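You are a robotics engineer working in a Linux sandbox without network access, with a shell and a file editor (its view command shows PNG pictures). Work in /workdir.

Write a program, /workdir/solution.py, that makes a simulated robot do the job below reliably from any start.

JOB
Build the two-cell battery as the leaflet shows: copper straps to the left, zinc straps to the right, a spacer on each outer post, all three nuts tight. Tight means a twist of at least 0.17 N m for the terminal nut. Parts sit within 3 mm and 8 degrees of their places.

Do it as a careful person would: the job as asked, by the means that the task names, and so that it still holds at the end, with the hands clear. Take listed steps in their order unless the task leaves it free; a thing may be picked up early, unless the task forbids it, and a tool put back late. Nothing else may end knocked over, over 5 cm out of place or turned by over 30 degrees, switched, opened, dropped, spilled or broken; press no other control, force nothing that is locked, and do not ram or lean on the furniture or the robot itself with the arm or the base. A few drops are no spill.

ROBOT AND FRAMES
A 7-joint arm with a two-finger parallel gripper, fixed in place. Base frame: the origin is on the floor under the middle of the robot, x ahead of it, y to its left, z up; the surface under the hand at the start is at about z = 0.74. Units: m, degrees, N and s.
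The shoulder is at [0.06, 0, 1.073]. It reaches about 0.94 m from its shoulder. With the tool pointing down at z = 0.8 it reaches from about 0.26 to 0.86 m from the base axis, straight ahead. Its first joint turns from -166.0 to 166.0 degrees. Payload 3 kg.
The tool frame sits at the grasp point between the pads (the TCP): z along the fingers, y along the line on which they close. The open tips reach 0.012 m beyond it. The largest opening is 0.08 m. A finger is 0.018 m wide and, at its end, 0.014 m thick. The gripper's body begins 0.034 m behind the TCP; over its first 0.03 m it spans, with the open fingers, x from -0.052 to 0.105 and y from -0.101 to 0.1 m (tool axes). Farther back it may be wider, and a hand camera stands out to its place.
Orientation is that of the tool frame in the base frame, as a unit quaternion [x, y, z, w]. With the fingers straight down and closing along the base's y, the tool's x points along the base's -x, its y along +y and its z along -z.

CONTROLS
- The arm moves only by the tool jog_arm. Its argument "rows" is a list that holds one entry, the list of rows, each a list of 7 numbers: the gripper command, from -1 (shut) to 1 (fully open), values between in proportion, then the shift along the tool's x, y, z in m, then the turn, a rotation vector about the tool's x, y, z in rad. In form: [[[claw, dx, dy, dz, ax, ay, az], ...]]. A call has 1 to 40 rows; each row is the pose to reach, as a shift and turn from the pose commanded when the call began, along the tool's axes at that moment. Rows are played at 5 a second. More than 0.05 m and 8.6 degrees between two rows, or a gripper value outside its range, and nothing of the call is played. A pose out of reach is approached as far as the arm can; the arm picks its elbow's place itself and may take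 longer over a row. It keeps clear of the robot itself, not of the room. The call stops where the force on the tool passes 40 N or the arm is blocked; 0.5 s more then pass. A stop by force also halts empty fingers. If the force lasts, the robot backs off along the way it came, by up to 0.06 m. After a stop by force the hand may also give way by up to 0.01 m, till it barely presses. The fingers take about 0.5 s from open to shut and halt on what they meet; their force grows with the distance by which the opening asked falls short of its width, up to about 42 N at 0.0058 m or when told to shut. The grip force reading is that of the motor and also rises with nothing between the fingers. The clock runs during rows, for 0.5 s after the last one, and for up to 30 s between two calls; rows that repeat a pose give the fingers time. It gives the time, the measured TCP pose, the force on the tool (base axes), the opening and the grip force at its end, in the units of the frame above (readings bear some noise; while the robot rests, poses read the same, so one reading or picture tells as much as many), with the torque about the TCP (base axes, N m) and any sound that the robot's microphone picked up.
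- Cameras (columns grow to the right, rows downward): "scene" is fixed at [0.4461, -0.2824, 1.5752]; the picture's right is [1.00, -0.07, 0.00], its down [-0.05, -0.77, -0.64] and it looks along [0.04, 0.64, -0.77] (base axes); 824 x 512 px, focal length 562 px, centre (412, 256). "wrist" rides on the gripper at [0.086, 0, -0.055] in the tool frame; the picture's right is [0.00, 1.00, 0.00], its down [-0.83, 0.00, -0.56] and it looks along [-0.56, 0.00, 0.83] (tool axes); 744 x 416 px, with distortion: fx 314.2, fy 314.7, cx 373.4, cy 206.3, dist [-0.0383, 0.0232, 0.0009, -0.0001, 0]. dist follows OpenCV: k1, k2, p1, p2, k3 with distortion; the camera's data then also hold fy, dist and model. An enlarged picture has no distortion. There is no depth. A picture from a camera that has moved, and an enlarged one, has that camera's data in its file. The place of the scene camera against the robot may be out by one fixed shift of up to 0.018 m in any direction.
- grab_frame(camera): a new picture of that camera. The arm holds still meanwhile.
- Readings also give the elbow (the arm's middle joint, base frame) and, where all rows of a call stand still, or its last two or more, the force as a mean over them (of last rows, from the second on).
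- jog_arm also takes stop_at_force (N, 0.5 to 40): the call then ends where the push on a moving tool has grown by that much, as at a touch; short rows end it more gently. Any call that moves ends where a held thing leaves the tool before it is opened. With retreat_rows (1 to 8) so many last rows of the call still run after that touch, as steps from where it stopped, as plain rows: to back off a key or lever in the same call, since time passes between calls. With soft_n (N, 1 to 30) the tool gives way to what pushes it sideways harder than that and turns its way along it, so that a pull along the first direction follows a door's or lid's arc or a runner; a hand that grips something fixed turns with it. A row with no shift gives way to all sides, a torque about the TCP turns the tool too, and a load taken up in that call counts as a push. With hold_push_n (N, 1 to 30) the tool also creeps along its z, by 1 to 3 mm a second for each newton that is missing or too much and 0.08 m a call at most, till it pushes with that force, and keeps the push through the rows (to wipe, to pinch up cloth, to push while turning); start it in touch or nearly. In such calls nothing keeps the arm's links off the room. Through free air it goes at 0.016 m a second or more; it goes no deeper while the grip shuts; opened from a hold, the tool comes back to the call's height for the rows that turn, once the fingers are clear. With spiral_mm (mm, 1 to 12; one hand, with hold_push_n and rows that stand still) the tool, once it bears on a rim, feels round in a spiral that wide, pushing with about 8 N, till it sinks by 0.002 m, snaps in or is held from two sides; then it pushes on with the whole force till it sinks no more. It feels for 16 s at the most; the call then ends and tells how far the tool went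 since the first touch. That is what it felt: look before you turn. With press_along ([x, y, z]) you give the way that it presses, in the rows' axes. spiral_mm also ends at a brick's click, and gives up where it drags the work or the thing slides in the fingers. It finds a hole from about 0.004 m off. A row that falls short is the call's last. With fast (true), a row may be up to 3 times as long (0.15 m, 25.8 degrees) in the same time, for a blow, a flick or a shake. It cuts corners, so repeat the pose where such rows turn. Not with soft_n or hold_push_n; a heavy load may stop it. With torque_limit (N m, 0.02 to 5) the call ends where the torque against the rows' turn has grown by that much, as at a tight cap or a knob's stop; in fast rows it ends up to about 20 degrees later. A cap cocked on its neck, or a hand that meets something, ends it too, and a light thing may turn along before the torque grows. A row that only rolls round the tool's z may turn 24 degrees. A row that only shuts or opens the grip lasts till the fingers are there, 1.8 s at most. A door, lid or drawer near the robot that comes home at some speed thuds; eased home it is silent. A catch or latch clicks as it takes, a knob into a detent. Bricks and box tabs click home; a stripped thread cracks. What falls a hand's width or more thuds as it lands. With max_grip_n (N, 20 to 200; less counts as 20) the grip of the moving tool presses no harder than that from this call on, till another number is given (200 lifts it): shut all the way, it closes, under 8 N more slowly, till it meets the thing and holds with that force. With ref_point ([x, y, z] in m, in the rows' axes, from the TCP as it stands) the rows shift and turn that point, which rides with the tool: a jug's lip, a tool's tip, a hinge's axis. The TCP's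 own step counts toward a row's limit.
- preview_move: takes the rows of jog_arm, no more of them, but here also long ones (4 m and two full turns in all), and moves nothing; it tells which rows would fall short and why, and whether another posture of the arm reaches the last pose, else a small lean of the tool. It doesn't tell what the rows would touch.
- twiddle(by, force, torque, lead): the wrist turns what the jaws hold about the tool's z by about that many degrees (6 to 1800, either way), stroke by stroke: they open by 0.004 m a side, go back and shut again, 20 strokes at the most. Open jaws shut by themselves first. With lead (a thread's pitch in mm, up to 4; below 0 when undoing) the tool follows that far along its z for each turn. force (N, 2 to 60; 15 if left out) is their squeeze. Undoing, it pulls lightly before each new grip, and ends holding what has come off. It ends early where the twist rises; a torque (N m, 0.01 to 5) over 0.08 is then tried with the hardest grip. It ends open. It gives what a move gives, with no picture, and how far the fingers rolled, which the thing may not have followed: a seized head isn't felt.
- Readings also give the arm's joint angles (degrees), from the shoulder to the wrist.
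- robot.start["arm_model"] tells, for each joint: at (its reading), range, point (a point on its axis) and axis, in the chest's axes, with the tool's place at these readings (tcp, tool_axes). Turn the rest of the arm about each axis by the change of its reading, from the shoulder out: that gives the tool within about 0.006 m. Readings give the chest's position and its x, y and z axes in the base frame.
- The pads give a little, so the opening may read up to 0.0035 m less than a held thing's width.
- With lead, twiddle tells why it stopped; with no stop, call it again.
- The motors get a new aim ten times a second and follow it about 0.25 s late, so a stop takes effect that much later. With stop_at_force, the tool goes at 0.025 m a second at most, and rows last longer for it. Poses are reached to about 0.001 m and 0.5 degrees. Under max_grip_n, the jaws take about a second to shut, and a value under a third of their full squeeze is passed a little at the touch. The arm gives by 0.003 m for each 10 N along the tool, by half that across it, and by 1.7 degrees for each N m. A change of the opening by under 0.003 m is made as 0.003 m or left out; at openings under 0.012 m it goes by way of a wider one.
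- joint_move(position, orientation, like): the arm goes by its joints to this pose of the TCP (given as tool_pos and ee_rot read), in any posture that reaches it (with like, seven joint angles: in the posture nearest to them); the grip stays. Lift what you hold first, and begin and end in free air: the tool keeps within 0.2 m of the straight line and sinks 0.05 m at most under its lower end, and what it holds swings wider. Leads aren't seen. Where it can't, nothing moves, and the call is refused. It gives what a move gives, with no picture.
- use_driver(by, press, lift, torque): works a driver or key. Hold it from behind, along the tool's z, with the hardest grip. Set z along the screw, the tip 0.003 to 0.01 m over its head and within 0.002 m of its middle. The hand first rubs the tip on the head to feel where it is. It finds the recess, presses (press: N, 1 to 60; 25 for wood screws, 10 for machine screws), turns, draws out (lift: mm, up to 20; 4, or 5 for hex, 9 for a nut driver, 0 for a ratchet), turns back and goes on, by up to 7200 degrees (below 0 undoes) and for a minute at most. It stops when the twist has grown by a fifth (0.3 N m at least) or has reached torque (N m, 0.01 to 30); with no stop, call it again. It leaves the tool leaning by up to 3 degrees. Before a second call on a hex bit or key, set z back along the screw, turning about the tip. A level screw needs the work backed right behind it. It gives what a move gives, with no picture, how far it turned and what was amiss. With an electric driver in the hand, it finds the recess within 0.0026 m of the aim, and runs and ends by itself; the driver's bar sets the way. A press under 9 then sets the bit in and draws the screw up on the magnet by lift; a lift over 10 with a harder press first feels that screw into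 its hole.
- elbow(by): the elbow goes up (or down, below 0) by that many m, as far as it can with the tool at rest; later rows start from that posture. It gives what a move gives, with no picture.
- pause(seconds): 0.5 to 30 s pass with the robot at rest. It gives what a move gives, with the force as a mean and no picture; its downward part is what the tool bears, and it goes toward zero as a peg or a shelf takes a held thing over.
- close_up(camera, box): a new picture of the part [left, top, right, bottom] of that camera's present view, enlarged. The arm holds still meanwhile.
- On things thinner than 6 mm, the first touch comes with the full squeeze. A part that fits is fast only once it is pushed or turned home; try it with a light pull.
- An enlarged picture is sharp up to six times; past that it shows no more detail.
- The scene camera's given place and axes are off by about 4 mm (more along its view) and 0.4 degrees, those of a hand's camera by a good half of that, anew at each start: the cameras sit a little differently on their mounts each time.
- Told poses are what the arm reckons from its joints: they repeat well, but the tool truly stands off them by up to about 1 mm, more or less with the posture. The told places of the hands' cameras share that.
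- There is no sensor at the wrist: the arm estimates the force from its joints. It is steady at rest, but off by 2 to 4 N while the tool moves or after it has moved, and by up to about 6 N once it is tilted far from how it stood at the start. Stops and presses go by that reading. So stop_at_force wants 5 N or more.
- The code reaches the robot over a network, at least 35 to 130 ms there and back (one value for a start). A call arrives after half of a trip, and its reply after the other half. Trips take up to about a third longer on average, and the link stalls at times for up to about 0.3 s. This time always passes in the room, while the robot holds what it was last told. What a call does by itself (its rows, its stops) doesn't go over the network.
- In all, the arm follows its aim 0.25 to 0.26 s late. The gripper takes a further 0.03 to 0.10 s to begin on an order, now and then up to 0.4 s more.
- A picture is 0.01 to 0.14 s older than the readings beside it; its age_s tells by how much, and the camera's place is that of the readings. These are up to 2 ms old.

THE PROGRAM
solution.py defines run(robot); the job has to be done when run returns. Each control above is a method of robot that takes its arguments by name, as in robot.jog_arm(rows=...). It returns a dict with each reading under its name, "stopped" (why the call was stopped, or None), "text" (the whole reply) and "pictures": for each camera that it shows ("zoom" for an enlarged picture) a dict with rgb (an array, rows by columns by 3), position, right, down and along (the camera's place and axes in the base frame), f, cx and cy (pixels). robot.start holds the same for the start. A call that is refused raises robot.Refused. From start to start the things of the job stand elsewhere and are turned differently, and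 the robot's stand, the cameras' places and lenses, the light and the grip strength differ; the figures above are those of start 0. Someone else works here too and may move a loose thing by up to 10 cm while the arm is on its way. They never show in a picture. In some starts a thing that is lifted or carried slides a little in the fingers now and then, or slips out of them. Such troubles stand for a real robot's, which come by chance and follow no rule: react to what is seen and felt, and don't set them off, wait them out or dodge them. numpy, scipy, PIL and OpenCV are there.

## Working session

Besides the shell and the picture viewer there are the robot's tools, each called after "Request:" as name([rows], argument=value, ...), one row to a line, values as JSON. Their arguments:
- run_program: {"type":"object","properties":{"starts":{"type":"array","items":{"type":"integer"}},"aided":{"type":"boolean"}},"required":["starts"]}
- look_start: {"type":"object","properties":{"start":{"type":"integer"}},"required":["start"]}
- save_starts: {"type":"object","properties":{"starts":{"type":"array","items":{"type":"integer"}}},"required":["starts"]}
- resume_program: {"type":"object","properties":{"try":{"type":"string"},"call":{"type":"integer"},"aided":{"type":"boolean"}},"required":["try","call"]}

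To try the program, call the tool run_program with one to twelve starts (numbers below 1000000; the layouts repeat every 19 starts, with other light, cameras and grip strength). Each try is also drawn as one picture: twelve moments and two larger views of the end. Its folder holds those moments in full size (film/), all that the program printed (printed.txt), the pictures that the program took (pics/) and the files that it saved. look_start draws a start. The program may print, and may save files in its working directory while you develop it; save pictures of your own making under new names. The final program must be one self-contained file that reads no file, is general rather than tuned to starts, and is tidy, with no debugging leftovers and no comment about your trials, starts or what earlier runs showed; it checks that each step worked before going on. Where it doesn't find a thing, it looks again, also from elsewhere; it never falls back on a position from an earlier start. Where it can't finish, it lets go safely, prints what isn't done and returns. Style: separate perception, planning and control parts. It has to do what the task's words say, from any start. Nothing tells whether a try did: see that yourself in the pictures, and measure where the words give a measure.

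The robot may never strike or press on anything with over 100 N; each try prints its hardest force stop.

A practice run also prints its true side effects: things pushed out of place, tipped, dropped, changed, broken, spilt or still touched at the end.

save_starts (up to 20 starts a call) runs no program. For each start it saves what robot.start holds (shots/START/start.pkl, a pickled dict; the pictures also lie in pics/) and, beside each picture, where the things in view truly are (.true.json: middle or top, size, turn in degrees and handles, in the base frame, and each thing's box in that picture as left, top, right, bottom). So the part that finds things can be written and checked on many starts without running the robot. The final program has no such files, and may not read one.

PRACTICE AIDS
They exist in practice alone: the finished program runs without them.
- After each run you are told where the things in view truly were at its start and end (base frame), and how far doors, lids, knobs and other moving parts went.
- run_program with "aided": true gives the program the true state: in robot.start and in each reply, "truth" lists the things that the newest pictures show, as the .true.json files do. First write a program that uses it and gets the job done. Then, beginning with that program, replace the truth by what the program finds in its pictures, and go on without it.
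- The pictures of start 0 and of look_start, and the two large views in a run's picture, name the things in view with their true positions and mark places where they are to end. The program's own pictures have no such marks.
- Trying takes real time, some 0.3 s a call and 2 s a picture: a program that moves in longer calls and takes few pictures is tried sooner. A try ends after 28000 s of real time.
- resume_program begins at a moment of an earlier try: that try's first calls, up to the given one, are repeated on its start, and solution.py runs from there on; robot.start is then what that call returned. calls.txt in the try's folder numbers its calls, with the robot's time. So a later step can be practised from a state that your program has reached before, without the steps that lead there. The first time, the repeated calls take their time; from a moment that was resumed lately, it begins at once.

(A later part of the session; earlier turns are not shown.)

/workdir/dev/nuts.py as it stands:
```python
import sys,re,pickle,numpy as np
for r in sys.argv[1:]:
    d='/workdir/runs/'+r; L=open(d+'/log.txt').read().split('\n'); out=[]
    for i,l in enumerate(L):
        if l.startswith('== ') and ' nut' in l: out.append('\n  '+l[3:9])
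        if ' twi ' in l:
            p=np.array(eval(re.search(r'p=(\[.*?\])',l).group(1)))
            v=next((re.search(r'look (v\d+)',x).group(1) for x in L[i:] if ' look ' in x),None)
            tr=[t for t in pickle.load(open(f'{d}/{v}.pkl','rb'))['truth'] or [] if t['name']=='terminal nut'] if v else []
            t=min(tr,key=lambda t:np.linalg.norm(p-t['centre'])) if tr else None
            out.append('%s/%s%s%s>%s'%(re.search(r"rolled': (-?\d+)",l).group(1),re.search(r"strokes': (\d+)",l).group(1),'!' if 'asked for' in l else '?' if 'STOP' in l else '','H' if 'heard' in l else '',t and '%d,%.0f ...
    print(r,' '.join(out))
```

Request:
run_program(starts=[151,150,138,145,148,144,147,142], aided=true)

```text
start 151: the program ran to its end; ended at 1816 s after 546 calls; force stops 0; side effects: none; picture: runs/028_start151/film.png
truly, at the start (base frame, m): battery jar middle [0.369, 0.328, 0.769], turned -21.0 degrees; copper sleeve middle [0.405, 0.668, 0.785], turned 72.0 degrees; porous pot middle [0.912, 0.31, 0.781], turned -122.0 degrees; zinc rod middle [0.716, 0.144, 0.797], turned -34.0 degrees; spacer washer middle [0.536, 0.294, 0.758], turned -44.0 degrees; battery jar middle [0.319, 0.432, 0.769], turned 162.0 degrees; copper sleeve middle [0.56, 0.583, 0.785], turned 135.0 degrees; porous pot middle [0.623, 0.13, 0.781], turned -14.0 degrees; zinc rod middle [0.745, 0.188, 0.797], turned -34.0 degrees; spacer washer middle [0.572, 0.26, 0.758], turned -44.0 degrees; terminal nut middle [0.453, 0.366, 0.755], turned 172.0 degrees; terminal nut middle [0.518, 0.396, 0.747], turned -173.0 degrees; terminal nut middle [0.467, 0.267, 0.747], turned -121.0 degrees; weight tray middle [0.184, 0.849, 0.907], turned -45.0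 degrees; parts board middle [0.5, 0.329, 0.748], turned -44.0 degrees
truly, at the end (base frame, m): battery jar middle [0.635, 0.38, 0.781], turned -7.0 degrees; copper sleeve middle [0.552, 0.463, 0.801], turned -45.0 degrees; porous pot middle [0.635, 0.38, 0.797], turned -17.0 degrees; zinc rod middle [0.654, 0.363, 0.813], turned -46.0 degrees; spacer washer middle [0.67, 0.345, 0.844], turned -14.0 degrees; battery jar middle [0.565, 0.451, 0.781], turned 162.0 degrees; copper sleeve middle [0.622, 0.393, 0.801], turned -45.0 degrees; porous pot middle [0.564, 0.451, 0.797], turned 61.0 degrees; zinc rod middle [0.582, 0.433, 0.813], turned -46.0 degrees; spacer washer middle [0.529, 0.487, 0.848], turned 1.0 degrees; terminal nut middle [0.529, 0.487, 0.857], turned -165.0 degrees; terminal nut middle [0.67, 0.345, 0.857], turned -108.0 degrees; terminal nut middle [0.599, 0.416, 0.857], turned -86.0 degrees; parts board middle [0.5, 0.329, 0.748], turned -44.0 degrees; leaflet middle [0.738, 0.677, 0.873], turned -52.0 degrees
The battery is built and its three nuts are tight.
real 2112 cpu 79 s 385 MB sim 1816.4

start 150: the program ran to its end; ended at 1773 s after 543 calls; force stops 0; side effects: none; picture: runs/028_start150/film.png
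truly, at the start (base frame, m): battery jar middle [0.312, 0.754, 0.769], turned -111.0 degrees; copper sleeve middle [0.388, 0.569, 0.785], turned 161.0 degrees; porous pot middle [0.311, 0.498, 0.781], turned -85.0 degrees; zinc rod middle [0.778, 0.372, 0.797], turned -38.0 degrees; spacer washer middle [0.565, 0.329, 0.758], turned -42.0 degrees; battery jar middle [0.195, 0.606, 0.769], turned 13.0 degrees; copper sleeve middle [0.488, 0.745, 0.785], turned 91.0 degrees; porous pot middle [0.639, 0.191, 0.781], turned -89.0 degrees; zinc rod middle [0.81, 0.413, 0.797], turned -38.0 degrees; spacer washer middle [0.603, 0.295, 0.758], turned -42.0 degrees; terminal nut middle [0.434, 0.491, 0.747], turned 110.0 degrees; terminal nut middle [0.502, 0.372, 0.755], turned 148.0 degrees; terminal nut middle [0.395, 0.321, 0.747], turned -116.0 degrees
truly, at the end (base frame, m): battery jar middle [0.564, 0.451, 0.781], turned -96.0 degrees; copper sleeve middle [0.482, 0.534, 0.801], turned -45.0 degrees; porous pot middle [0.564, 0.452, 0.797], turned -55.0 degrees; zinc rod middle [0.511, 0.503, 0.813], turned -45.0 degrees; spacer washer middle [0.6, 0.416, 0.844], turned 5.0 degrees; battery jar middle [0.494, 0.522, 0.781], turned -2.0 degrees; copper sleeve middle [0.552, 0.463, 0.801], turned -45.0 degrees; porous pot middle [0.493, 0.522, 0.797], turned -14.0 degrees; zinc rod middle [0.582, 0.433, 0.813], turned -46.0 degrees; spacer washer middle [0.458, 0.558, 0.848], turned 2.0 degrees; terminal nut middle [0.6, 0.416, 0.857], turned 157.0 degrees; terminal nut middle [0.529, 0.486, 0.857], turned -167.0 degrees; terminal nut middle [0.458, 0.557, 0.857], turned -86.0 degrees; parts board middle [0.528, 0.362, 0.748], turned -42.0 degrees; rod block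 middle [0.793, 0.393, 0.76], turned -38.0 degrees; leaflet middle [0.74, 0.725, 0.873], turned -44.0 degrees
truly, parts that move: lab balance tare button slides from 0 (shut) to 2 (open) mm: -0 at the start, -0 to -0 on the way, -0 at the end; lab balance side door slides from 0 (shut) to 108 (open) mm: 0 at the start, 0 to 0 on the way, 0 at the end
The battery is built and its three nuts are tight.
real 2017 cpu 84 s 382 MB sim 1773.2

start 138: the program ran to its end; ended at 1542 s after 457 calls; force stops 0; side effects: none; picture: runs/028_start138/film.png
truly, at the start (base frame, m): battery jar middle [0.383, 0.406, 0.769], turned -56.0 degrees; copper sleeve middle [0.358, 0.541, 0.785], turned 39.0 degrees; porous pot middle [0.609, 0.26, 0.781], turned 28.0 degrees; zinc rod middle [0.829, 0.367, 0.797], turned -70.0 degrees; spacer washer middle [0.54, 0.356, 0.758], turned -45.0 degrees; battery jar middle [0.266, 0.625, 0.769], turned 1.0 degrees; copper sleeve middle [0.507, 0.661, 0.785], turned -65.0 degrees; porous pot middle [0.439, 0.357, 0.781], turned -75.0 degrees; zinc rod middle [0.878, 0.385, 0.797], turned -70.0 degrees; spacer washer middle [0.575, 0.32, 0.758], turned -45.0 degrees; terminal nut middle [0.482, 0.492, 0.747], turned -136.0 degrees; terminal nut middle [0.528, 0.472, 0.75], turned -173.0 degrees; terminal nut middle [0.633, 0.329, 0.747], turned 175.0 degrees; parts board middle [0.504, 0.391, 0.748], turned -45.0 degrees
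truly, at the end (base frame, m): battery jar middle [0.564, 0.522, 0.781], turned 5.0 degrees; copper sleeve middle [0.552, 0.533, 0.801], turned -47.0 degrees; porous pot middle [0.634, 0.452, 0.797], turned 88.0 degrees; zinc rod middle [0.583, 0.504, 0.813], turned -45.0 degrees; spacer washer middle [0.67, 0.416, 0.844], turned -16.0 degrees; battery jar middle [0.635, 0.451, 0.781], turned 26.0 degrees; copper sleeve middle [0.623, 0.464, 0.801], turned -45.0 degrees; porous pot middle [0.564, 0.521, 0.797], turned -30.0 degrees; zinc rod middle [0.654, 0.433, 0.813], turned -46.0 degrees; spacer washer middle [0.529, 0.558, 0.848], turned 0.0 degrees; terminal nut middle [0.67, 0.416, 0.857], turned -152.0 degrees; terminal nut middle [0.529, 0.557, 0.857], turned -103.0 degrees; terminal nut middle [0.6, 0.486, 0.857], turned -141.0 degrees; parts board middle [0.504, 0.391, 0.748], turned -45.0 degrees; rod block middle [0.853, 0.377, 0.76], turned -70.0 degrees; leaflet middle [0.732, 0.742, 0.873], turned -46.0 degrees
truly, parts that move: lab balance tare button slides from 0 (shut) to 2 (open) mm: -0 at the start, -0 to -0 on the way, -0 at the end
left copper sleeve: the part is not where it was gripped
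The battery is built and its three nuts are tight.
real 1786 cpu 82 s 436 MB sim 1541.6

start 145: the program ran to its end; ended at 1368 s after 406 calls; force stops 0; side effects: none; picture: runs/028_start145/film.png
truly, at the start (base frame, m): battery jar middle [0.143, 0.679, 0.769], turned -14.0 degrees; copper sleeve middle [0.516, 0.597, 0.785], turned 74.0 degrees; porous pot middle [0.666, 0.146, 0.781], turned -56.0 degrees; zinc rod middle [0.693, 0.336, 0.797], turned -46.0 degrees; spacer washer middle [0.395, 0.446, 0.758], turned -48.0 degrees; battery jar middle [0.322, 0.675, 0.769], turned -176.0 degrees; copper sleeve middle [0.287, 0.826, 0.785], turned -93.0 degrees; porous pot middle [0.627, 0.551, 0.781], turned 159.0 degrees; zinc rod middle [0.731, 0.372, 0.797], turned -46.0 degrees; spacer washer middle [0.428, 0.409, 0.758], turned -48.0 degrees; terminal nut middle [0.255, 0.463, 0.747], turned -81.0 degrees; terminal nut middle [0.322, 0.407, 0.747], turned -126.0 degrees; terminal nut middle [0.473, 0.334, 0.747], turned -176.0 degrees; parts board middle [0.362, 0.484, 0.748], turned -48.0 degrees
truly, at the end (base frame, m): battery jar middle [0.458, 0.558, 0.781], turned 10.0 degrees; copper sleeve middle [0.447, 0.57, 0.801], turned -45.0 degrees; porous pot middle [0.529, 0.486, 0.797], turned 112.0 degrees; zinc rod middle [0.548, 0.468, 0.813], turned -45.0 degrees; spacer washer middle [0.564, 0.451, 0.844], turned -4.0 degrees; battery jar middle [0.529, 0.486, 0.781], turned -174.0 degrees; copper sleeve middle [0.516, 0.499, 0.801], turned -45.0 degrees; porous pot middle [0.458, 0.556, 0.797], turned -152.0 degrees; zinc rod middle [0.477, 0.539, 0.813], turned -45.0 degrees; terminal nut middle [0.494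, 0.522, 0.857], turned -150.0 degrees; terminal nut middle [0.423, 0.593, 0.857], turned -135.0 degrees; terminal nut middle [0.564, 0.451, 0.857], turned -165.0 degrees; rod block middle [0.711, 0.355, 0.76], turned -46.0 degrees; parts board middle [0.362, 0.484, 0.748], turned -48.0 degrees; leaflet middle [0.763, 0.684, 0.873], turned -44.0 degrees
truly, parts that move: lab balance tare button slides from 0 (shut) to 2 (open) mm: -0 at the start, -0 to -0 on the way, -0 at the end
The battery is built and its three nuts are tight.
real 1548 cpu 76 s 372 MB sim 1368.1

start 148: the program ran to its end; ended at 1698 s after 546 calls; force stops 0; side effects: none; picture: runs/028_start148/film.png
truly, at the start (base frame, m): battery jar middle [0.308, 0.432, 0.769], turned -117.0 degrees; copper sleeve middle [0.228, 0.589, 0.785], turned -65.0 degrees; porous pot middle [0.678, 0.416, 0.781], turned -57.0 degrees; zinc rod middle [0.816, 0.265, 0.797], turned -42.0 degrees; spacer washer middle [0.53, 0.279, 0.758], turned -44.0 degrees; battery jar middle [0.204, 0.47, 0.769], turned 31.0 degrees; copper sleeve middle [0.352, 0.533, 0.785], turned 34.0 degrees; porous pot middle [0.627, 0.084, 0.781], turned 14.0 degrees; zinc rod middle [0.851, 0.303, 0.797], turned -42.0 degrees; spacer washer middle [0.566, 0.244, 0.758], turned -44.0 degrees; terminal nut middle [0.43, 0.287, 0.747], turned -35.0 degrees; terminal nut middle [0.336, 0.366, 0.747], turned 137.0 degrees; terminal nut middle [0.496, 0.166, 0.747], turned -57.0 degrees; 20 g calibration weight middle [0.162, 0.799, 0.916], turned -45.0 degrees
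truly, at the end (base frame, m): battery jar middle [0.529, 0.416, 0.781], turned -113.0 degrees; copper sleeve middle [0.588, 0.358, 0.801], turned -45.0 degrees; porous pot middle [0.599, 0.346, 0.797], turned 33.0 degrees; zinc rod middle [0.547, 0.398, 0.813], turned -45.0 degrees; spacer washer middle [0.635, 0.31, 0.844], turned -16.0 degrees; battery jar middle [0.6, 0.346, 0.781], turned 44.0 degrees; copper sleeve middle [0.517, 0.428, 0.801], turned -46.0 degrees; porous pot middle [0.529, 0.417, 0.797], turned 90.0 degrees; zinc rod middle [0.618, 0.327, 0.813], turned -46.0 degrees; spacer washer middle [0.494, 0.452, 0.848], turned 0.0 degrees; terminal nut middle [0.635, 0.31, 0.857], turned -60.0 degrees; terminal nut middle [0.564, 0.381, 0.857], turned 80.0 degrees; terminal nut middle [0.493, 0.451, 0.857], turned -29.0 degrees; parts board middle [0.494, 0.314, 0.748], turned -44.0 degrees; rod block middle [0.833, 0.285, 0.76], turned -42.0 degrees; leaflet middle [0.833, 0.572, 0.873], turned -43.0 degrees
left jar: the jar is not where it should be
The battery is built and its three nuts are tight.
real 1991 cpu 87 s 360 MB sim 1697.8

start 144: the program ran to its end; ended at 1546 s after 454 calls; force stops 0; side effects: none; picture: runs/028_start144/film.png
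truly, at the start (base frame, m): battery jar middle [0.131, 0.623, 0.769], turned -26.0 degrees; copper sleeve middle [0.332, 0.617, 0.785], turned -62.0 degrees; porous pot middle [0.513, 0.323, 0.781], turned 121.0 degrees; zinc rod middle [0.703, 0.361, 0.797], turned -14.0 degrees; spacer washer middle [0.441, 0.292, 0.758], turned -42.0 degrees; battery jar middle [0.288, 0.475, 0.769], turned -84.0 degrees; copper sleeve middle [0.489, 0.544, 0.785], turned 66.0 degrees; porous pot middle [0.593, 0.238, 0.781], turned 34.0 degrees; zinc rod middle [0.716, 0.411, 0.797], turned -14.0 degrees; spacer washer middle [0.478, 0.258, 0.758], turned -42.0 degrees; terminal nut middle [0.194, 0.505, 0.747], turned 55.0 degrees; terminal nut middle [0.333, 0.297, 0.747], turned 83.0 degrees; terminal nut middle [0.467, 0.355, 0.747], turned -151.0 degrees; parts board middle [0.404, 0.325, 0.748], turned -42.0 degrees
truly, at the end (base frame, m): battery jar middle [0.528, 0.416, 0.781], turned -174.0 degrees; copper sleeve middle [0.517, 0.428, 0.801], turned -45.0 degrees; porous pot middle [0.529, 0.416, 0.797], turned 166.0 degrees; zinc rod middle [0.547, 0.397, 0.813], turned -45.0 degrees; spacer washer middle [0.564, 0.381, 0.844], turned -28.0 degrees; battery jar middle [0.458, 0.487, 0.781], turned 154.0 degrees; copper sleeve middle [0.447, 0.498, 0.801], turned -46.0 degrees; porous pot middle [0.457, 0.487, 0.797], turned 94.0 degrees; zinc rod middle [0.477, 0.469, 0.813], turned -46.0 degrees; terminal nut middle [0.423, 0.522, 0.857], turned 19.0 degrees; terminal nut middle [0.494, 0.451, 0.857], turned 113.0 degrees; terminal nut middle [0.564, 0.38, 0.857], turned -82.0 degrees; rod block middle [0.708, 0.386, 0.76], turned -14.0 degrees; parts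 board middle [0.404, 0.325, 0.748], turned -42.0 degrees; leaflet middle [0.74, 0.643, 0.873], turned -49.0 degrees
truly, parts that move: lab balance tare button slides from 0 (shut) to 2 (open) mm: -0 at the start, -0 to -0 on the way, -0 at the end; lab balance side door slides from 0 (shut) to 108 (open) mm: 0 at the start, 0 to 0 on the way, 0 at the end
The battery is built and its three nuts are tight.
real 1802 cpu 85 s 447 MB sim 1545.9

start 147: the program ran to its end; ended at 2395 s after 769 calls; force stops 0; side effects: none; picture: runs/028_start147/film.png
truly, at the start (base frame, m): battery jar middle [0.198, 0.681, 0.769], turned -39.0 degrees; copper sleeve middle [0.529, 0.698, 0.785], turned -160.0 degrees; porous pot middle [0.694, 0.571, 0.781], turned -80.0 degrees; zinc rod middle [0.711, 0.382, 0.797], turned -62.0 degrees; spacer washer middle [0.477, 0.352, 0.758], turned -52.0 degrees; battery jar middle [0.098, 0.63, 0.769], turned 84.0 degrees; copper sleeve middle [0.592, 0.589, 0.785], turned 2.0 degrees; porous pot middle [0.63, 0.253, 0.781], turned -127.0 degrees; zinc rod middle [0.757, 0.407, 0.797], turned -62.0 degrees; spacer washer middle [0.508, 0.313, 0.758], turned -52.0 degrees; terminal nut middle [0.277, 0.566, 0.747], turned 95.0 degrees; terminal nut middle [0.254, 0.474, 0.747], turned -130.0 degrees; terminal nut middle [0.319, 0.418, 0.747], turned -160.0 degrees
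truly, at the end (base frame, m): battery jar middle [0.529, 0.486, 0.781], turned 6.0 degrees; copper sleeve middle [0.516, 0.498, 0.801], turned -46.0 degrees; porous pot middle [0.529, 0.486, 0.797], turned 10.0 degrees; zinc rod middle [0.477, 0.539, 0.813], turned -46.0 degrees; spacer washer middle [0.564, 0.451, 0.844], turned -8.0 degrees; battery jar middle [0.458, 0.558, 0.781], turned 54.0 degrees; copper sleeve middle [0.446, 0.569, 0.801], turned -46.0 degrees; porous pot middle [0.458, 0.557, 0.797], turned -67.0 degrees; zinc rod middle [0.547, 0.467, 0.813], turned -45.0 degrees; spacer washer middle [0.424, 0.593, 0.848], turned 8.0 degrees; terminal nut middle [0.564, 0.451, 0.857], turned 84.0 degrees; terminal nut middle [0.494, 0.522, 0.857], turned 163.0 degrees; terminal nut middle [0.423, 0.593, 0.857], turned -178.0 degrees; parts board middle [0.446, 0.391, 0.748], turned -52.0 degrees; rod block middle [0.734, 0.395, 0.76], turned -62.0 degrees; leaflet middle [0.744, 0.736, 0.873], turned -42.0 degrees
The battery is built and its three nuts are tight.
real 2750 cpu 77 s 458 MB sim 2395.4

start 142: the program ran to its end; ended at 1643 s after 540 calls; force stops 0; side effects: none; picture: runs/028_start142/film.png
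truly, at the start (base frame, m): battery jar middle [0.503, 0.553, 0.769], turned -166.0 degrees; copper sleeve middle [0.586, 0.476, 0.785], turned -58.0 degrees; porous pot middle [0.641, 0.228, 0.781], turned -177.0 degrees; zinc rod middle [0.779, 0.255, 0.797], turned -45.0 degrees; spacer washer middle [0.551, 0.197, 0.758], turned -43.0 degrees; battery jar middle [0.198, 0.487, 0.769], turned -159.0 degrees; copper sleeve middle [0.305, 0.615, 0.785], turned -57.0 degrees; porous pot middle [0.653, 0.394, 0.781], turned 144.0 degrees; zinc rod middle [0.816, 0.292, 0.797], turned -45.0 degrees; spacer washer middle [0.588, 0.163, 0.758], turned -43.0 degrees; terminal nut middle [0.462, 0.337, 0.751], turned 134.0 degrees; terminal nut middle [0.475, 0.267, 0.755], turned -43.0 degrees; terminal nut middle [0.416, 0.237, 0.747], turned -37.0 degrees; parts board middle [0.514, 0.231, 0.748], turned -43.0 degrees
truly, at the end (base frame, m): battery jar middle [0.6, 0.345, 0.781], turned -121.0 degrees; copper sleeve middle [0.586, 0.357, 0.801], turned -46.0 degrees; porous pot middle [0.528, 0.416, 0.797], turned -102.0 degrees; zinc rod middle [0.547, 0.398, 0.813], turned -46.0 degrees; spacer washer middle [0.635, 0.31, 0.844], turned -14.0 degrees; battery jar middle [0.529, 0.416, 0.781], turned -114.0 degrees; copper sleeve middle [0.517, 0.428, 0.801], turned -45.0 degrees; porous pot middle [0.6, 0.345, 0.797], turned -127.0 degrees; zinc rod middle [0.618, 0.327, 0.813], turned -46.0 degrees; spacer washer middle [0.494, 0.451, 0.848], turned 1.0 degrees; terminal nut middle [0.635, 0.31, 0.857], turned 66.0 degrees; terminal nut middle [0.564, 0.381, 0.857], turned -10.0 degrees; terminal nut middle [0.493, 0.451, 0.857], turned -20.0 degrees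; rod block middle [0.797, 0.275, 0.76], turned -45.0 degrees; parts board middle [0.514, 0.231, 0.748], turned -43.0 degrees; leaflet middle [0.846, 0.506, 0.873], turned -52.0 degrees
truly, parts that move: lab balance side door slides from 0 (shut) to 108 (open) mm: 0 at the start, 0 to 0 on the way, 0 at the end
The battery is built and its three nuts are tight.
real 1907 cpu 80 s 386 MB sim 1643.2
```

```bash
cd /workdir; python dev/nuts.py $(ls runs | grep ^028) | cut -c1-200; for r in runs/028*; do grep -h "max_grip_n': 32" $r/log.txt | grep -o "g=[0-9]*" | sort | uniq -c | tr '\n' ' '; echo $r; done; grep -B9 -A22 "^!! left copper" runs/028_start138/log.txt | cut -c1-210; grep -B4 -A14 "^!! left jar" runs/028_start148/log.txt | cut -c1-260
```

```text
028_start138 
  left n 1140/7>853,-140 1044/8!>850,-89 234/5!>850,-103 
  middle 1130/7>853,-166 1045/8!>850,-127 303/5!>850,-141 
  right  1130/7>853,-175 1045/8!>850,-134 413/9>850,-148 16/2!>850,-152
028_start142 
  left n 1150/7>853,-46 1039/8!>850,-9 64/3!>850,-20 
  middle 1330/8>852,122 833/7!>850,2 16/2!>850,-10 
  right  
  right  1150/7>853,20 1039/8!>850,75 16/2!>850,66
028_start144 
  left n 1150/7>853,-30 1060/8!>850,31 485/5!>850,19 
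  middle 1150/7>853,73 1013/8!>850,133 720/5>850,117 85/3!>850,113 
  right  1150/7>853,-125 1036/8!>850,-69 339/5!>850,-82
028_start145 
  left n 1140/7>853,-172 1029/8!>850,-120 255/5!>850,-135 
  middle 1150/7>853,-137 1091/8!>850,-137 72/3!>850,-150 
  right  1150/7>853,150 1013/8!>850,-152 455/5!>850,-165
028_start147 
  left n 1140/7>853,155 1029/8!>850,-150 598/8>850,-169 720/6>850,-175 325/5!>850,-178 
  middle 1150/7>853,132 1026/8!>850,-172 720/5>850,169 146/4!>850,163 
  right  1150/7>853,43 1011/8!>850,102 217/3!>850,84
028_start148 
  left n 1150/7>853,-73 999/8!>850,-16 269/5!>850,-29 
  middle 1150/7>853,33 1013/8!>850,95 63/2!>850,80 
  right  1150/7>853,-105 1013/8!>850,-50 16/2!>850,-60
028_start150 
  left n 1140/7>853,-120 1014/9!>850,-66 604/9!>850,-86 
  middle 1150/7>853,154 1039/8!>850,-151 2/2!>850,-167 
  right  1140/7>853,128 1039/8!>850,173 43/2!>850,157
028_start151 
  left n 1150/7>853,152 1013/8!>850,-148 686/10!>850,-165 
  middle 1140/7>853,-116 1029/8!>850,-69 439/7!>850,-86 
  right  1140/7>853,-143 1029/8!>850,-91 297/6!>850,-108
      2 g=30      13 g=31       5 g=32 runs/028_start138
      2 g=21      34 g=22 runs/028_start142
      1 g=30      18 g=31       1 g=32 runs/028_start144
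      1 g=31      13 g=32       1 g=33 runs/028_start145
      5 g=28      54 g=29      13 g=30 runs/028_start147
     34 g=22       2 g=23 runs/028_start148
      9 g=28      25 g=29       2 g=30 runs/028_start150
      1 g=25      33 g=26       2 g=27 runs/028_start151
#53 jog n=21  t=145 p=[0.3709, 0.5513, 0.8648] F=[0.3, -0.6, 2.0] M=-0.02 g=0 w=0.0800 j=[60, 30, 1, 109, 0, 42, 8]  
#54 look v016 f=655
  locate copper sleeve q0.81 s0.83 moved [0.1 0.1 -0.7] rot [0.2 0.3 1. ] lean 0.1 TRUTH d=[-1.3 -0.8 0.1] tilt 0 dyaw 0.2
#55 jog n=3  t=146 p=[0.3697, 0.5511, 0.8652] F=[0.3, -0.3, 0.8] M=-0.03 g=0 w=0.0592 j=[60, 30, 1, 109, 0, 41, 6]  
#56 jog n=15 {'stop_at_force': 8.0} t=150 p=[0.3697, 0.5515, 0.8095] F=[-0.2, -1.2, 1.5] M=-0.11 g=0 w=0.0592 j=[61, 36, 0, 108, 1, 36, 6]  
#57 jog n=1 {'max_grip_n': 22.0} t=151 p=[0.3697, 0.5515, 0.8096] F=[0.1, -1.0, 2.1] M=-0.12 g=20 w=0.0484 j=[61, 36, -1, 108, 1, 36, 6]  
#58 jog n=25  t=157 p=[0.5631, 0.5213, 0.9484] F=[0.4, -0.5, 0.1] M=-0.04 g=20 w=0.0484 j=[58, 39, -16, 80, 12, 62, 70]  
#59 look v017 f=493
  locate_held copper sleeve q0.37 s0.70 moved [-0.3 -0.1 -5.4] rot [-0.4  1.   0.1] lean 0.9 TRUTH d=[-0.7 1.5 -0.3] tilt 1 dyaw -5.8
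!! left copper sleeve: the part is not where it was gripped
#60 jog n=20  t=162 p=[0.351, 0.5532, 0.9485] F=[0.2, -0.1, -0.9] M=-0.02 g=20 w=0.0484 j=[58, 21, 5, 109, -2, 50, -23]  
#61 jog n=6  t=164 p=[0.2917, 0.5612, 0.9488] F=[-0.1, -1.0, 0.2] M=-0.03 g=20 w=0.0484 j=[56, 19, 12, 113, -5, 49, -49]  
#62 look v018 f=493
  locate_held copper sleeve q0.85 s0.70 moved [-0.8 0.8 -5.1] rot [-0.1  1.2  6.6] lean 1.1 TRUTH d=[-0.8 -0.4 0.3] tilt 1 dyaw 0.7
#63 jog n=5  t=166 p=[0.2917, 0.5618, 0.9541] F=[0.4, -0.4, -0.6] M=-0.04 g=20 w=0.0484 j=[57, 18, 11, 112, -6, 50, -42]  
#64 jog n=2  t=166 p=[0.2923, 0.5624, 0.954] F=[-0.7, -1.7, -0.1] M=-0.01 g=20 w=0.0484 j=[57, 19, 11, 112, -6, 51, -42]  
#65 jog n=30 {'stop_at_force': 8.0} t=173 p=[0.2923, 0.5616, 0.82] F=[-0.2, -1.1, 1.0] M=0.11 g=20 w=0.0484 j=[60, 32, 8, 113, -8, 36, -40]  
#66 jog n=15 {'stop_at_force': 8.0} t=176 p=[0.2925, 0.562, 0.8148] F=[0.1, -0.8, 0.3] M=0.09 g=20 w=0.0484 j=[60, 33, 8, 113, -9, 35, -40] STOP stopped in row 13: the force on the tool changed by as much as wa
#67 jog n=1  t=177 p=[0.2925, 0.562, 0.8148] F=[0.3, -0.4, -0.1] M=0.08 g=0 w=0.0592 j=[60, 33, 8, 113, -9, 35, -40]  
#68 jog n=10 {'stop_at_force': 8.0} t=180 p=[0.292, 0.5621, 0.8443] F=[0.1, -0.9, 0.1] M=-0.05 g=0 w=0.0592 j=[59, 29, 9, 114, -8, 38, -40]  
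#69 jog n=4  t=181 p=[0.2914, 0.5633, 0.8696] F=[-1.1, -2.1, -0.3] M=-0.05 g=0 w=0.0800 j=[59, 27, 9, 114, -8, 41, -40]  
#70 look v019 f=645
  locate copper sleeve q0.87 s0.85 moved [0.3 -0.4 0.4] rot [-0.   0.2 -0. ] lean 0.2 TRUTH d=[-1.6 -1.0 0.3] tilt 0 dyaw -0.0
== left copper sleeve direct cost 1.4 depth 0.0130 off 0.0000 tilt 0/0 roll 52/-76 r 0.61 at [0.292 0.562 0.74 ]  [real 319 cpu 44 s 436 MB]
#71 jog n=14  t=186 p=[0.2921, 0.5612, 0.8643] F=[0.4, -1.0, 1.7] M=0.06 g=0 w=0.0800 j=[57, 27, 11, 115, -8, 39, -47]  
#72 look v020 f=660
  locate copper sleeve q0.86 s0.83 moved [-0.2 0.3 0.1] rot [-0. -0.  0.] lean 0.1 TRUTH d=[-1.8 -0.7 0.4] tilt 0 dyaw 0.0
#73 jog n=3  t=188 p=[0.2921, 0.5612, 0.8646] F=[0.8, -1.0, 2.0] M=0.05 g=0 w=0.0588 j=[56, 27, 11, 115, -8, 39, -47]  
#74 jog n=15 {'stop_at_force': 8.0} t=191 p=[0.2922, 0.5622, 0.8094] F=[0.2, -1.6, 0.5] M=0.03 g=0 w=0.0588 j=[57, 34, 10, 114, -10, 33, -46]  
#75 jog n=1 {'max_grip_n': 22.0} t=192 p=[0.2922, 0.5622, 0.8096] F=[0.2, -1.6, 0.5] M=0.03 g=20 w=0.0484 j=[57, 33, 10, 114, -10, 33, -46]  
#76 jog n=29  t=199 p=[0.5036, 0.5316, 0.9485] F=[-0.8, -1.0, -0.7] M=0.07 g=20 w=0.0484 j=[57, 32, -8, 91, 5, 57, 44]  
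#77 jog n=6  t=201 p=[0.5629, 0.5221, 0.9493] F=[0.4, -0.5, 0.2] M=0.00 g=20 w=0.0484 j=[58, 40, -16, 80, 11, 62, 70]  
== left jar direct cost 1.8 depth 0.0180 off 0.0000 tilt 0/0 roll 60/63 r 0.50 at [0.308 0.433 0.74 ]  [real 158 cpu 34 s 360 MB]
#21 jog n=16  t=71 p=[0.3075, 0.4338, 0.8468] F=[0.9, 0.0, 2.7] M=0.10 g=0 w=0.0800 j=[74, 16, -13, 138, 7, 28, -65]  
#22 look v010 f=648
  locate jar q0.10 s1.00 moved [-0.1 -4.7 0.2] rot [ 0. -0.  0.] lean 0.1 TRUTH d=[35.7 47.5 -0.0] tilt 0
!! left jar: the jar is not where it should be
#23 jog n=1  t=72 p=[0.3076, 0.4337, 0.8469] F=[1.0, 0.1, 2.6] M=0.10 g=0 w=0.0800 j=[74, 16, -13, 138, 7, 28, -65]  
#24 jog n=10 {'stop_at_force': 8.0} t=74 p=[0.3081, 0.4331, 0.8763] F=[-0.2, -0.5, 1.7] M=-0.04 g=0 w=0.0800 j=[74, 11, -14, 138, 5, 32, -63]  
#25 jog n=21  t=79 p=[0.2958, 0.4252, 0.9797] F=[0.3, -0.8, 0.9] M=-0.09 g=0 w=0.0800 j=[74, 6, -16, 124, 11, 68, 21]  
#26 look v011 f=311
#27 jog n=16  t=84 p=[0.3144, 0.4212, 0.9796] F=[0.5, -1.7, 0.4] M=0.02 g=0 w=0.0800 j=[73, 3, -10, 128, -18, 61, -46]  
#28 look v012 f=311
  locate rod block q0.00 s0.00 moved [0.0 0.0 -0.9] rot [ 0.1 -0.1 -0. ] lean 0.0 
  locate parts board q0.81 s1.24 moved [0.3 0.9 -0.1] rot [-0.  -0.1 -0.1] lean 0.1 TRUTH d=[0.3 2.7 0.0] tilt 0
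  locate copper sleeve q0.80 s1.59 moved [-0.5 0.6 0.8] rot [-0.2 -0.   0.1] lean 0.1 TRUTH d=[-0.6 2.0 0.8] tilt 0 dyaw 0.1
  locate copper sleeve q0.82 s1.52 moved [-0.6 1.4 -1.7] rot [ 0.1 -0.1  0.2] lean 0.2 TRUTH d=[-1.2 1.8 -0.6] tilt 0 dyaw -0.4
  locate porous pot q0.00 s0.00 moved [0.0 0.0 -0.9] rot [ 0.  -0.1  0. ] lean 0.0 TRUTH d=[-0.8 0.8 0.5] tilt 0
  locate porous pot q0.00 s0.00 moved [0.0 0.0 -0.8] rot [-0.  0. -0.] lean 0.0 TRUTH d=[0.8 1.8 0.5] tilt 0
  locate zinc rod q0.00 s0.00 moved [0.0 0.0 -0.6] rot [-0. -0. -0.] lean 0.0 TRUTH d=[-0.2 1.1 0.5] tilt 0 dyaw -0.2
  locate zinc rod q0.00 s0.00 moved [0.0 0.0 -0.4] rot [-0.  -0.1 -0. ] lean 0.0 TRUTH d=[0.1 1.5 0.5] tilt 0 dyaw -0.5
```

```bash
cd /workdir; ls; ls dev dev/src; cat solution.py; wc -l dev/src/*.py
```

```text
dev
pics
runs
shots
solution.py
start0
dev:
__pycache__
bias.py
bias2.py
build.py
cmap.py
cover.py
dims.py
edit.py
geo.py
harness.py
lg.sh
lib.py
main.py
mont.py
nuts.py
pl.py
refit.py
regress.py
show.py
slips.py
solution_dev.py
src
src_v1
src_v2
src_v3
stub.py
sum.sh
tools.py

dev/src:
10_geometry.py
20_shapes.py
25_scene.py
30_vision.py
35_search.py
40_planning.py
45_grasps.py
50_arm.py
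60_lookout.py
70_job.py
import sys; sys.path.insert(0,'/workdir/dev')
import harness, main
harness.DROP={}
harness.MOCK=None
def run(robot): harness.run(main,robot)
  103 dev/src/10_geometry.py
  268 dev/src/20_shapes.py
   96 dev/src/25_scene.py
  270 dev/src/30_vision.py
  302 dev/src/35_search.py
  171 dev/src/40_planning.py
  349 dev/src/45_grasps.py
  192 dev/src/50_arm.py
  194 dev/src/60_lookout.py
  254 dev/src/70_job.py
 2199 total
```

```bash
cd /workdir; cat dev/src/70_job.py | head -520
```

```text
# ======================================================================================
# Control: the job
# ======================================================================================

TRIES = 16
SNUG, TIGHT = 0.15, 0.19


class Builder:
    """Fills the seats one after another, and checks each before it goes on."""

    def __init__(self, robot):
        self.arm = Arm(robot)
        self.lookout = Lookout(self.arm)
        self.todo = leaflet_steps()
        self.doubts = []
        self.setbacks = 0

    @property
    def scene(self):
        return self.lookout.scene

    @property
    def base(self):
        return self.lookout.base.pose

    def build(self):
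        self.lookout.survey()
        while self.todo:
            self.persist(self.todo[0])
            self.todo.pop(0)

    def persist(self, seat):
        """Works on a seat till it is filled, and recovers from setbacks."""
        for _ in range(TRIES):
            try:
                if self.fill(seat):
                    return
            except Setback as setback:
                print(f"{seat.name}: {setback}")
                self.setbacks += 1
                place = self.arm.tool[:3, 3]
                if not self.free_hand():
                    self.lookout.look_around(place, Thing(seat.shape, self.base @ seat.pose))
        raise Stuck(f"the {seat.name} did not work out")

    def fill(self, seat):
        """Brings a part to the seat, or on its way there. Tells whether the step is done."""
        part = next((thing for thing in self.scene.things if sits(thing, seat, self.base)), None)
        if part:
            self.lookout.examine(part)
        else:
            transfer = self.choose(seat)
            if not self.approach(transfer):
                return False
            self.pick(transfer)
            if transfer.seat is not seat:
                self.set_down(transfer.target)
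                return False
            part = self.put(transfer.target, seat)
        if sits(part, seat, self.base) and seat.shape is JAR and self.setbacks:
            self.sound(part)
        part.settled = sits(part, seat, self.base) and (
            seat.shape is not NUT or self.tighten(part, seat))
        return part.settled

    def choose(self, seat):
        """The next transfer for a seat. While there is none, the parts get a look and a push."""
        for turned in (0.0, 70.0, -60.0, 30.0, -30.0):
            transfer = plan_step(seat, self.base, self.scene)
            if not transfer:
                self.lookout.reconsider(seat.shape, turned)
                transfer = (plan_step(seat, self.base, self.scene)
                            or plan_step(seat, self.base, self.scene, clearing=True))
            if transfer:
                return transfer
            if not any(self.push(part) for part in self.scene.loose(seat.shape)):
                self.scene.barred.clear()
        raise Stuck(f"there is no {seat.shape.name} that the hand can get at")

    def push(self, part):
        """Pushes a part toward the open and finds it again. Tells whether there was a way."""
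        arm, stroke = self.arm, plan_push(part, self.scene)
        if not stroke:
            return False
        start, end = stroke
        self.lookout.travel(backed_off(start))
        arm.shut(GRIP)
        if not arm.feel(start):
            arm.move(end, stride=0.002, stop_at_force=TOUCH)
        arm.feel(shifted(arm.aim, 0.03 * UP + 0.15 * (start - end)[:3, 3]))
        self.lookout.look_around(part.pose[:3, 3])
        return True

    def approach(self, transfer):
        """Takes a close look at the part. Tells whether the plan for it still holds."""
        planned = transfer.part.pose @ transfer.grip
        self.arm.opening = WIDEST
        self.lookout.travel(backed_off(planned))
        self.lookout.inspect(transfer.part)
        distance, angle = separation(planned, transfer.part.pose @ transfer.grip)
        return distance < 0.005 and angle < 8.0

    def pick(self, transfer):
        arm, part = self.arm, transfer.part
        grasp = part.pose @ transfer.grip
        across, arm.opening = openings(part.shape)
        arm.play(np.array([backed_off(grasp)] * 3))
        if arm.feel(grasp):
            self.scene.barred.append(grasp)
            raise Setback("the hand met something on its way to the part")
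        arm.shut(GRIP if part.shape.body.bore > 0.01 else FIRM_GRIP)
        if abs(arm.width - across) > 0.004:
            raise Setback("the fingers missed the part")
        self.scene.take(part)
        arm.load = Thing(part.shape, invert(transfer.grip))

    def carry_over(self, target):
        """Brings the held part over a target. Gives how far it is above it."""
        lift = CARRY_Z - apply(target, self.arm.load.shape.hull)[:, 2].min()
        self.lookout.travel(self.arm.holding(target, lift))
        return lift

    def put(self, target, seat):
        """Carries the held part to a seat and lets go of it there."""
        arm = self.arm
        lift = self.carry_over(target)
        for _ in range(3):
            self.lookout.inspect_load()
            arm.hover(arm.holding(target, lift))
            self.lower(target, seat)
            if arm.has_lowered(target):
                return self.release(shifted(target, -seat.early * UP))
            arm.move(at_height(arm.aim, arm.holding(target, lift)[2, 3]), stride=0.01)
        raise Setback("the part does not go down")

    def lower(self, target, seat):
        """Lowers the held part over its stud or into its hollow, as far as it will go."""
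        arm = self.arm
        if seat.post is not None:
            if arm.feel(arm.holding(target, seat.depth + 0.016)):
                return
            target = shifted(target, self.lookout.inspect_load(self.base @ pose(seat.post * EX)))
        elif arm.feel(arm.holding(target, seat.depth + 0.003)):
            return
        arm.hover(arm.holding(target, seat.depth + 0.003))
        if arm.creep(arm.holding(target)) and not arm.has_lowered(target):
            arm.grope()

    def set_down(self, target):
        """Puts the held part on the table by touch, or a rod back into its block."""
        arm = self.arm
        if arm.load.shape is ROD and lean(target) < 20.0:
            self.put(target, SOCKET)
            return
        lift = self.carry_over(target)
        with suppress(Setback):
            self.lookout.inspect_load()
        arm.hover(arm.holding(target, lift))
        if not arm.feel(arm.holding(target, 0.006)):
            arm.hover(arm.holding(target, 0.006))
            arm.creep(arm.holding(target, -0.006))
        self.release(target)

    def release(self, place):
        """Lets go of the held part, draws back and looks how it has come to rest."""
        arm, part = self.arm, Thing(self.arm.load.shape, place)
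        self.scene.things.append(part)
        arm.open(openings(part.shape)[1])
        arm.feel(backed_off(arm.aim, 0.03))
        arm.opening = WIDEST
        arm.move(backed_off(arm.aim, BACK_OFF - 0.03))
        self.lookout.inspect(part)
        return part

    def sound(self, jar):
        """Glass shows too little to tell a jar's mouth from its floor, so the fingers feel."""
        arm, inside = self.arm, plan_sounding(jar, self.scene)
        self.lookout.travel(backed_off(inside))
        arm.shut(GRIP)
        arm.feel(backed_off(inside, 0.012))
        if arm.creep(inside):
            jar.pose = end_for_end(JAR, jar.pose)
        arm.move(backed_off(inside))

    def run_down(self, nut, home):
        """Runs a nut down its stud. Tells whether it has come down on the straps."""
        for _ in range(4):
            with self.hand_at(nut, home):
                snug = self.arm.twiddle(1800.0, SNUG)
            if nut.pose[2, 3] - home[2] < (0.002 if snug else 0.001):
                return True
        return False

    def tighten(self, nut, seat):
        """Runs a nut down, wrenches it and tries its twist. Tells whether it is home."""
        home = apply(self.base @ seat.pose, -THREAD * UP)
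        if not self.run_down(nut, home):
            return False
        for _ in range(6):
            with self.hand_at(nut, home):
                self.arm.wrench()
                tight = self.arm.twiddle(720.0, TIGHT)
            if tight:
                return True
        self.doubts.append(f"the {seat.name} could not be felt to be tight")
        return True

    @contextmanager
    def hand_at(self, nut, home):
        """Has the open fingers round a nut on its stud; then draws back and looks at the nut."""
        arm, grasp = self.arm, plan_twiddle(np.r_[home[:2], nut.pose[2, 3]])
        arm.opening = openings(NUT)[1]
        self.lookout.travel(backed_off(grasp, 0.03))
        if arm.feel(grasp):
            raise Setback("the hand met something on its way to the nut")
        wrist = arm.wrist
        yield
        nut.pose = shifted(nut.pose, (arm.tool - grasp)[2, 3] * UP)
        arm.feel(backed_off(arm.aim, 0.03))
        arm.wind_to(wrist)
        self.lookout.inspect(nut)

    def free_hand(self):
        """Sets down what the hand holds and draws back. Tells whether a part was set down."""
        arm = self.arm
        with suppress(Setback):
            if arm.load:
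                self.set_down(plan_set_down(arm.load, self.scene))
                return True
        with suppress(Setback):
            if arm.load:
                arm.feel(at_height(arm.aim, TABLE_Z))
        arm.open(min(arm.width + 2 * FINGER_GAP, WIDEST))
        arm.feel(backed_off(arm.aim, 0.03))
        return False

    def withdraw(self):
        if self.scene:
            self.free_hand()
            self.arm.move(at_height(self.arm.aim, max(self.arm.aim[2, 3], TABLE_Z + 0.25)))


def run(robot):
    builder = Builder(robot)
    try:
        builder.build()
    except (Stuck, robot.Refused) as trouble:
        print(f"Stopped: {trouble}")
    builder.withdraw()
    if builder.todo or builder.doubts:
        print("Not done:", ", ".join(builder.doubts + [seat.name for seat in builder.todo]))
    else:
        print("The battery is built and its three nuts are tight.")
```

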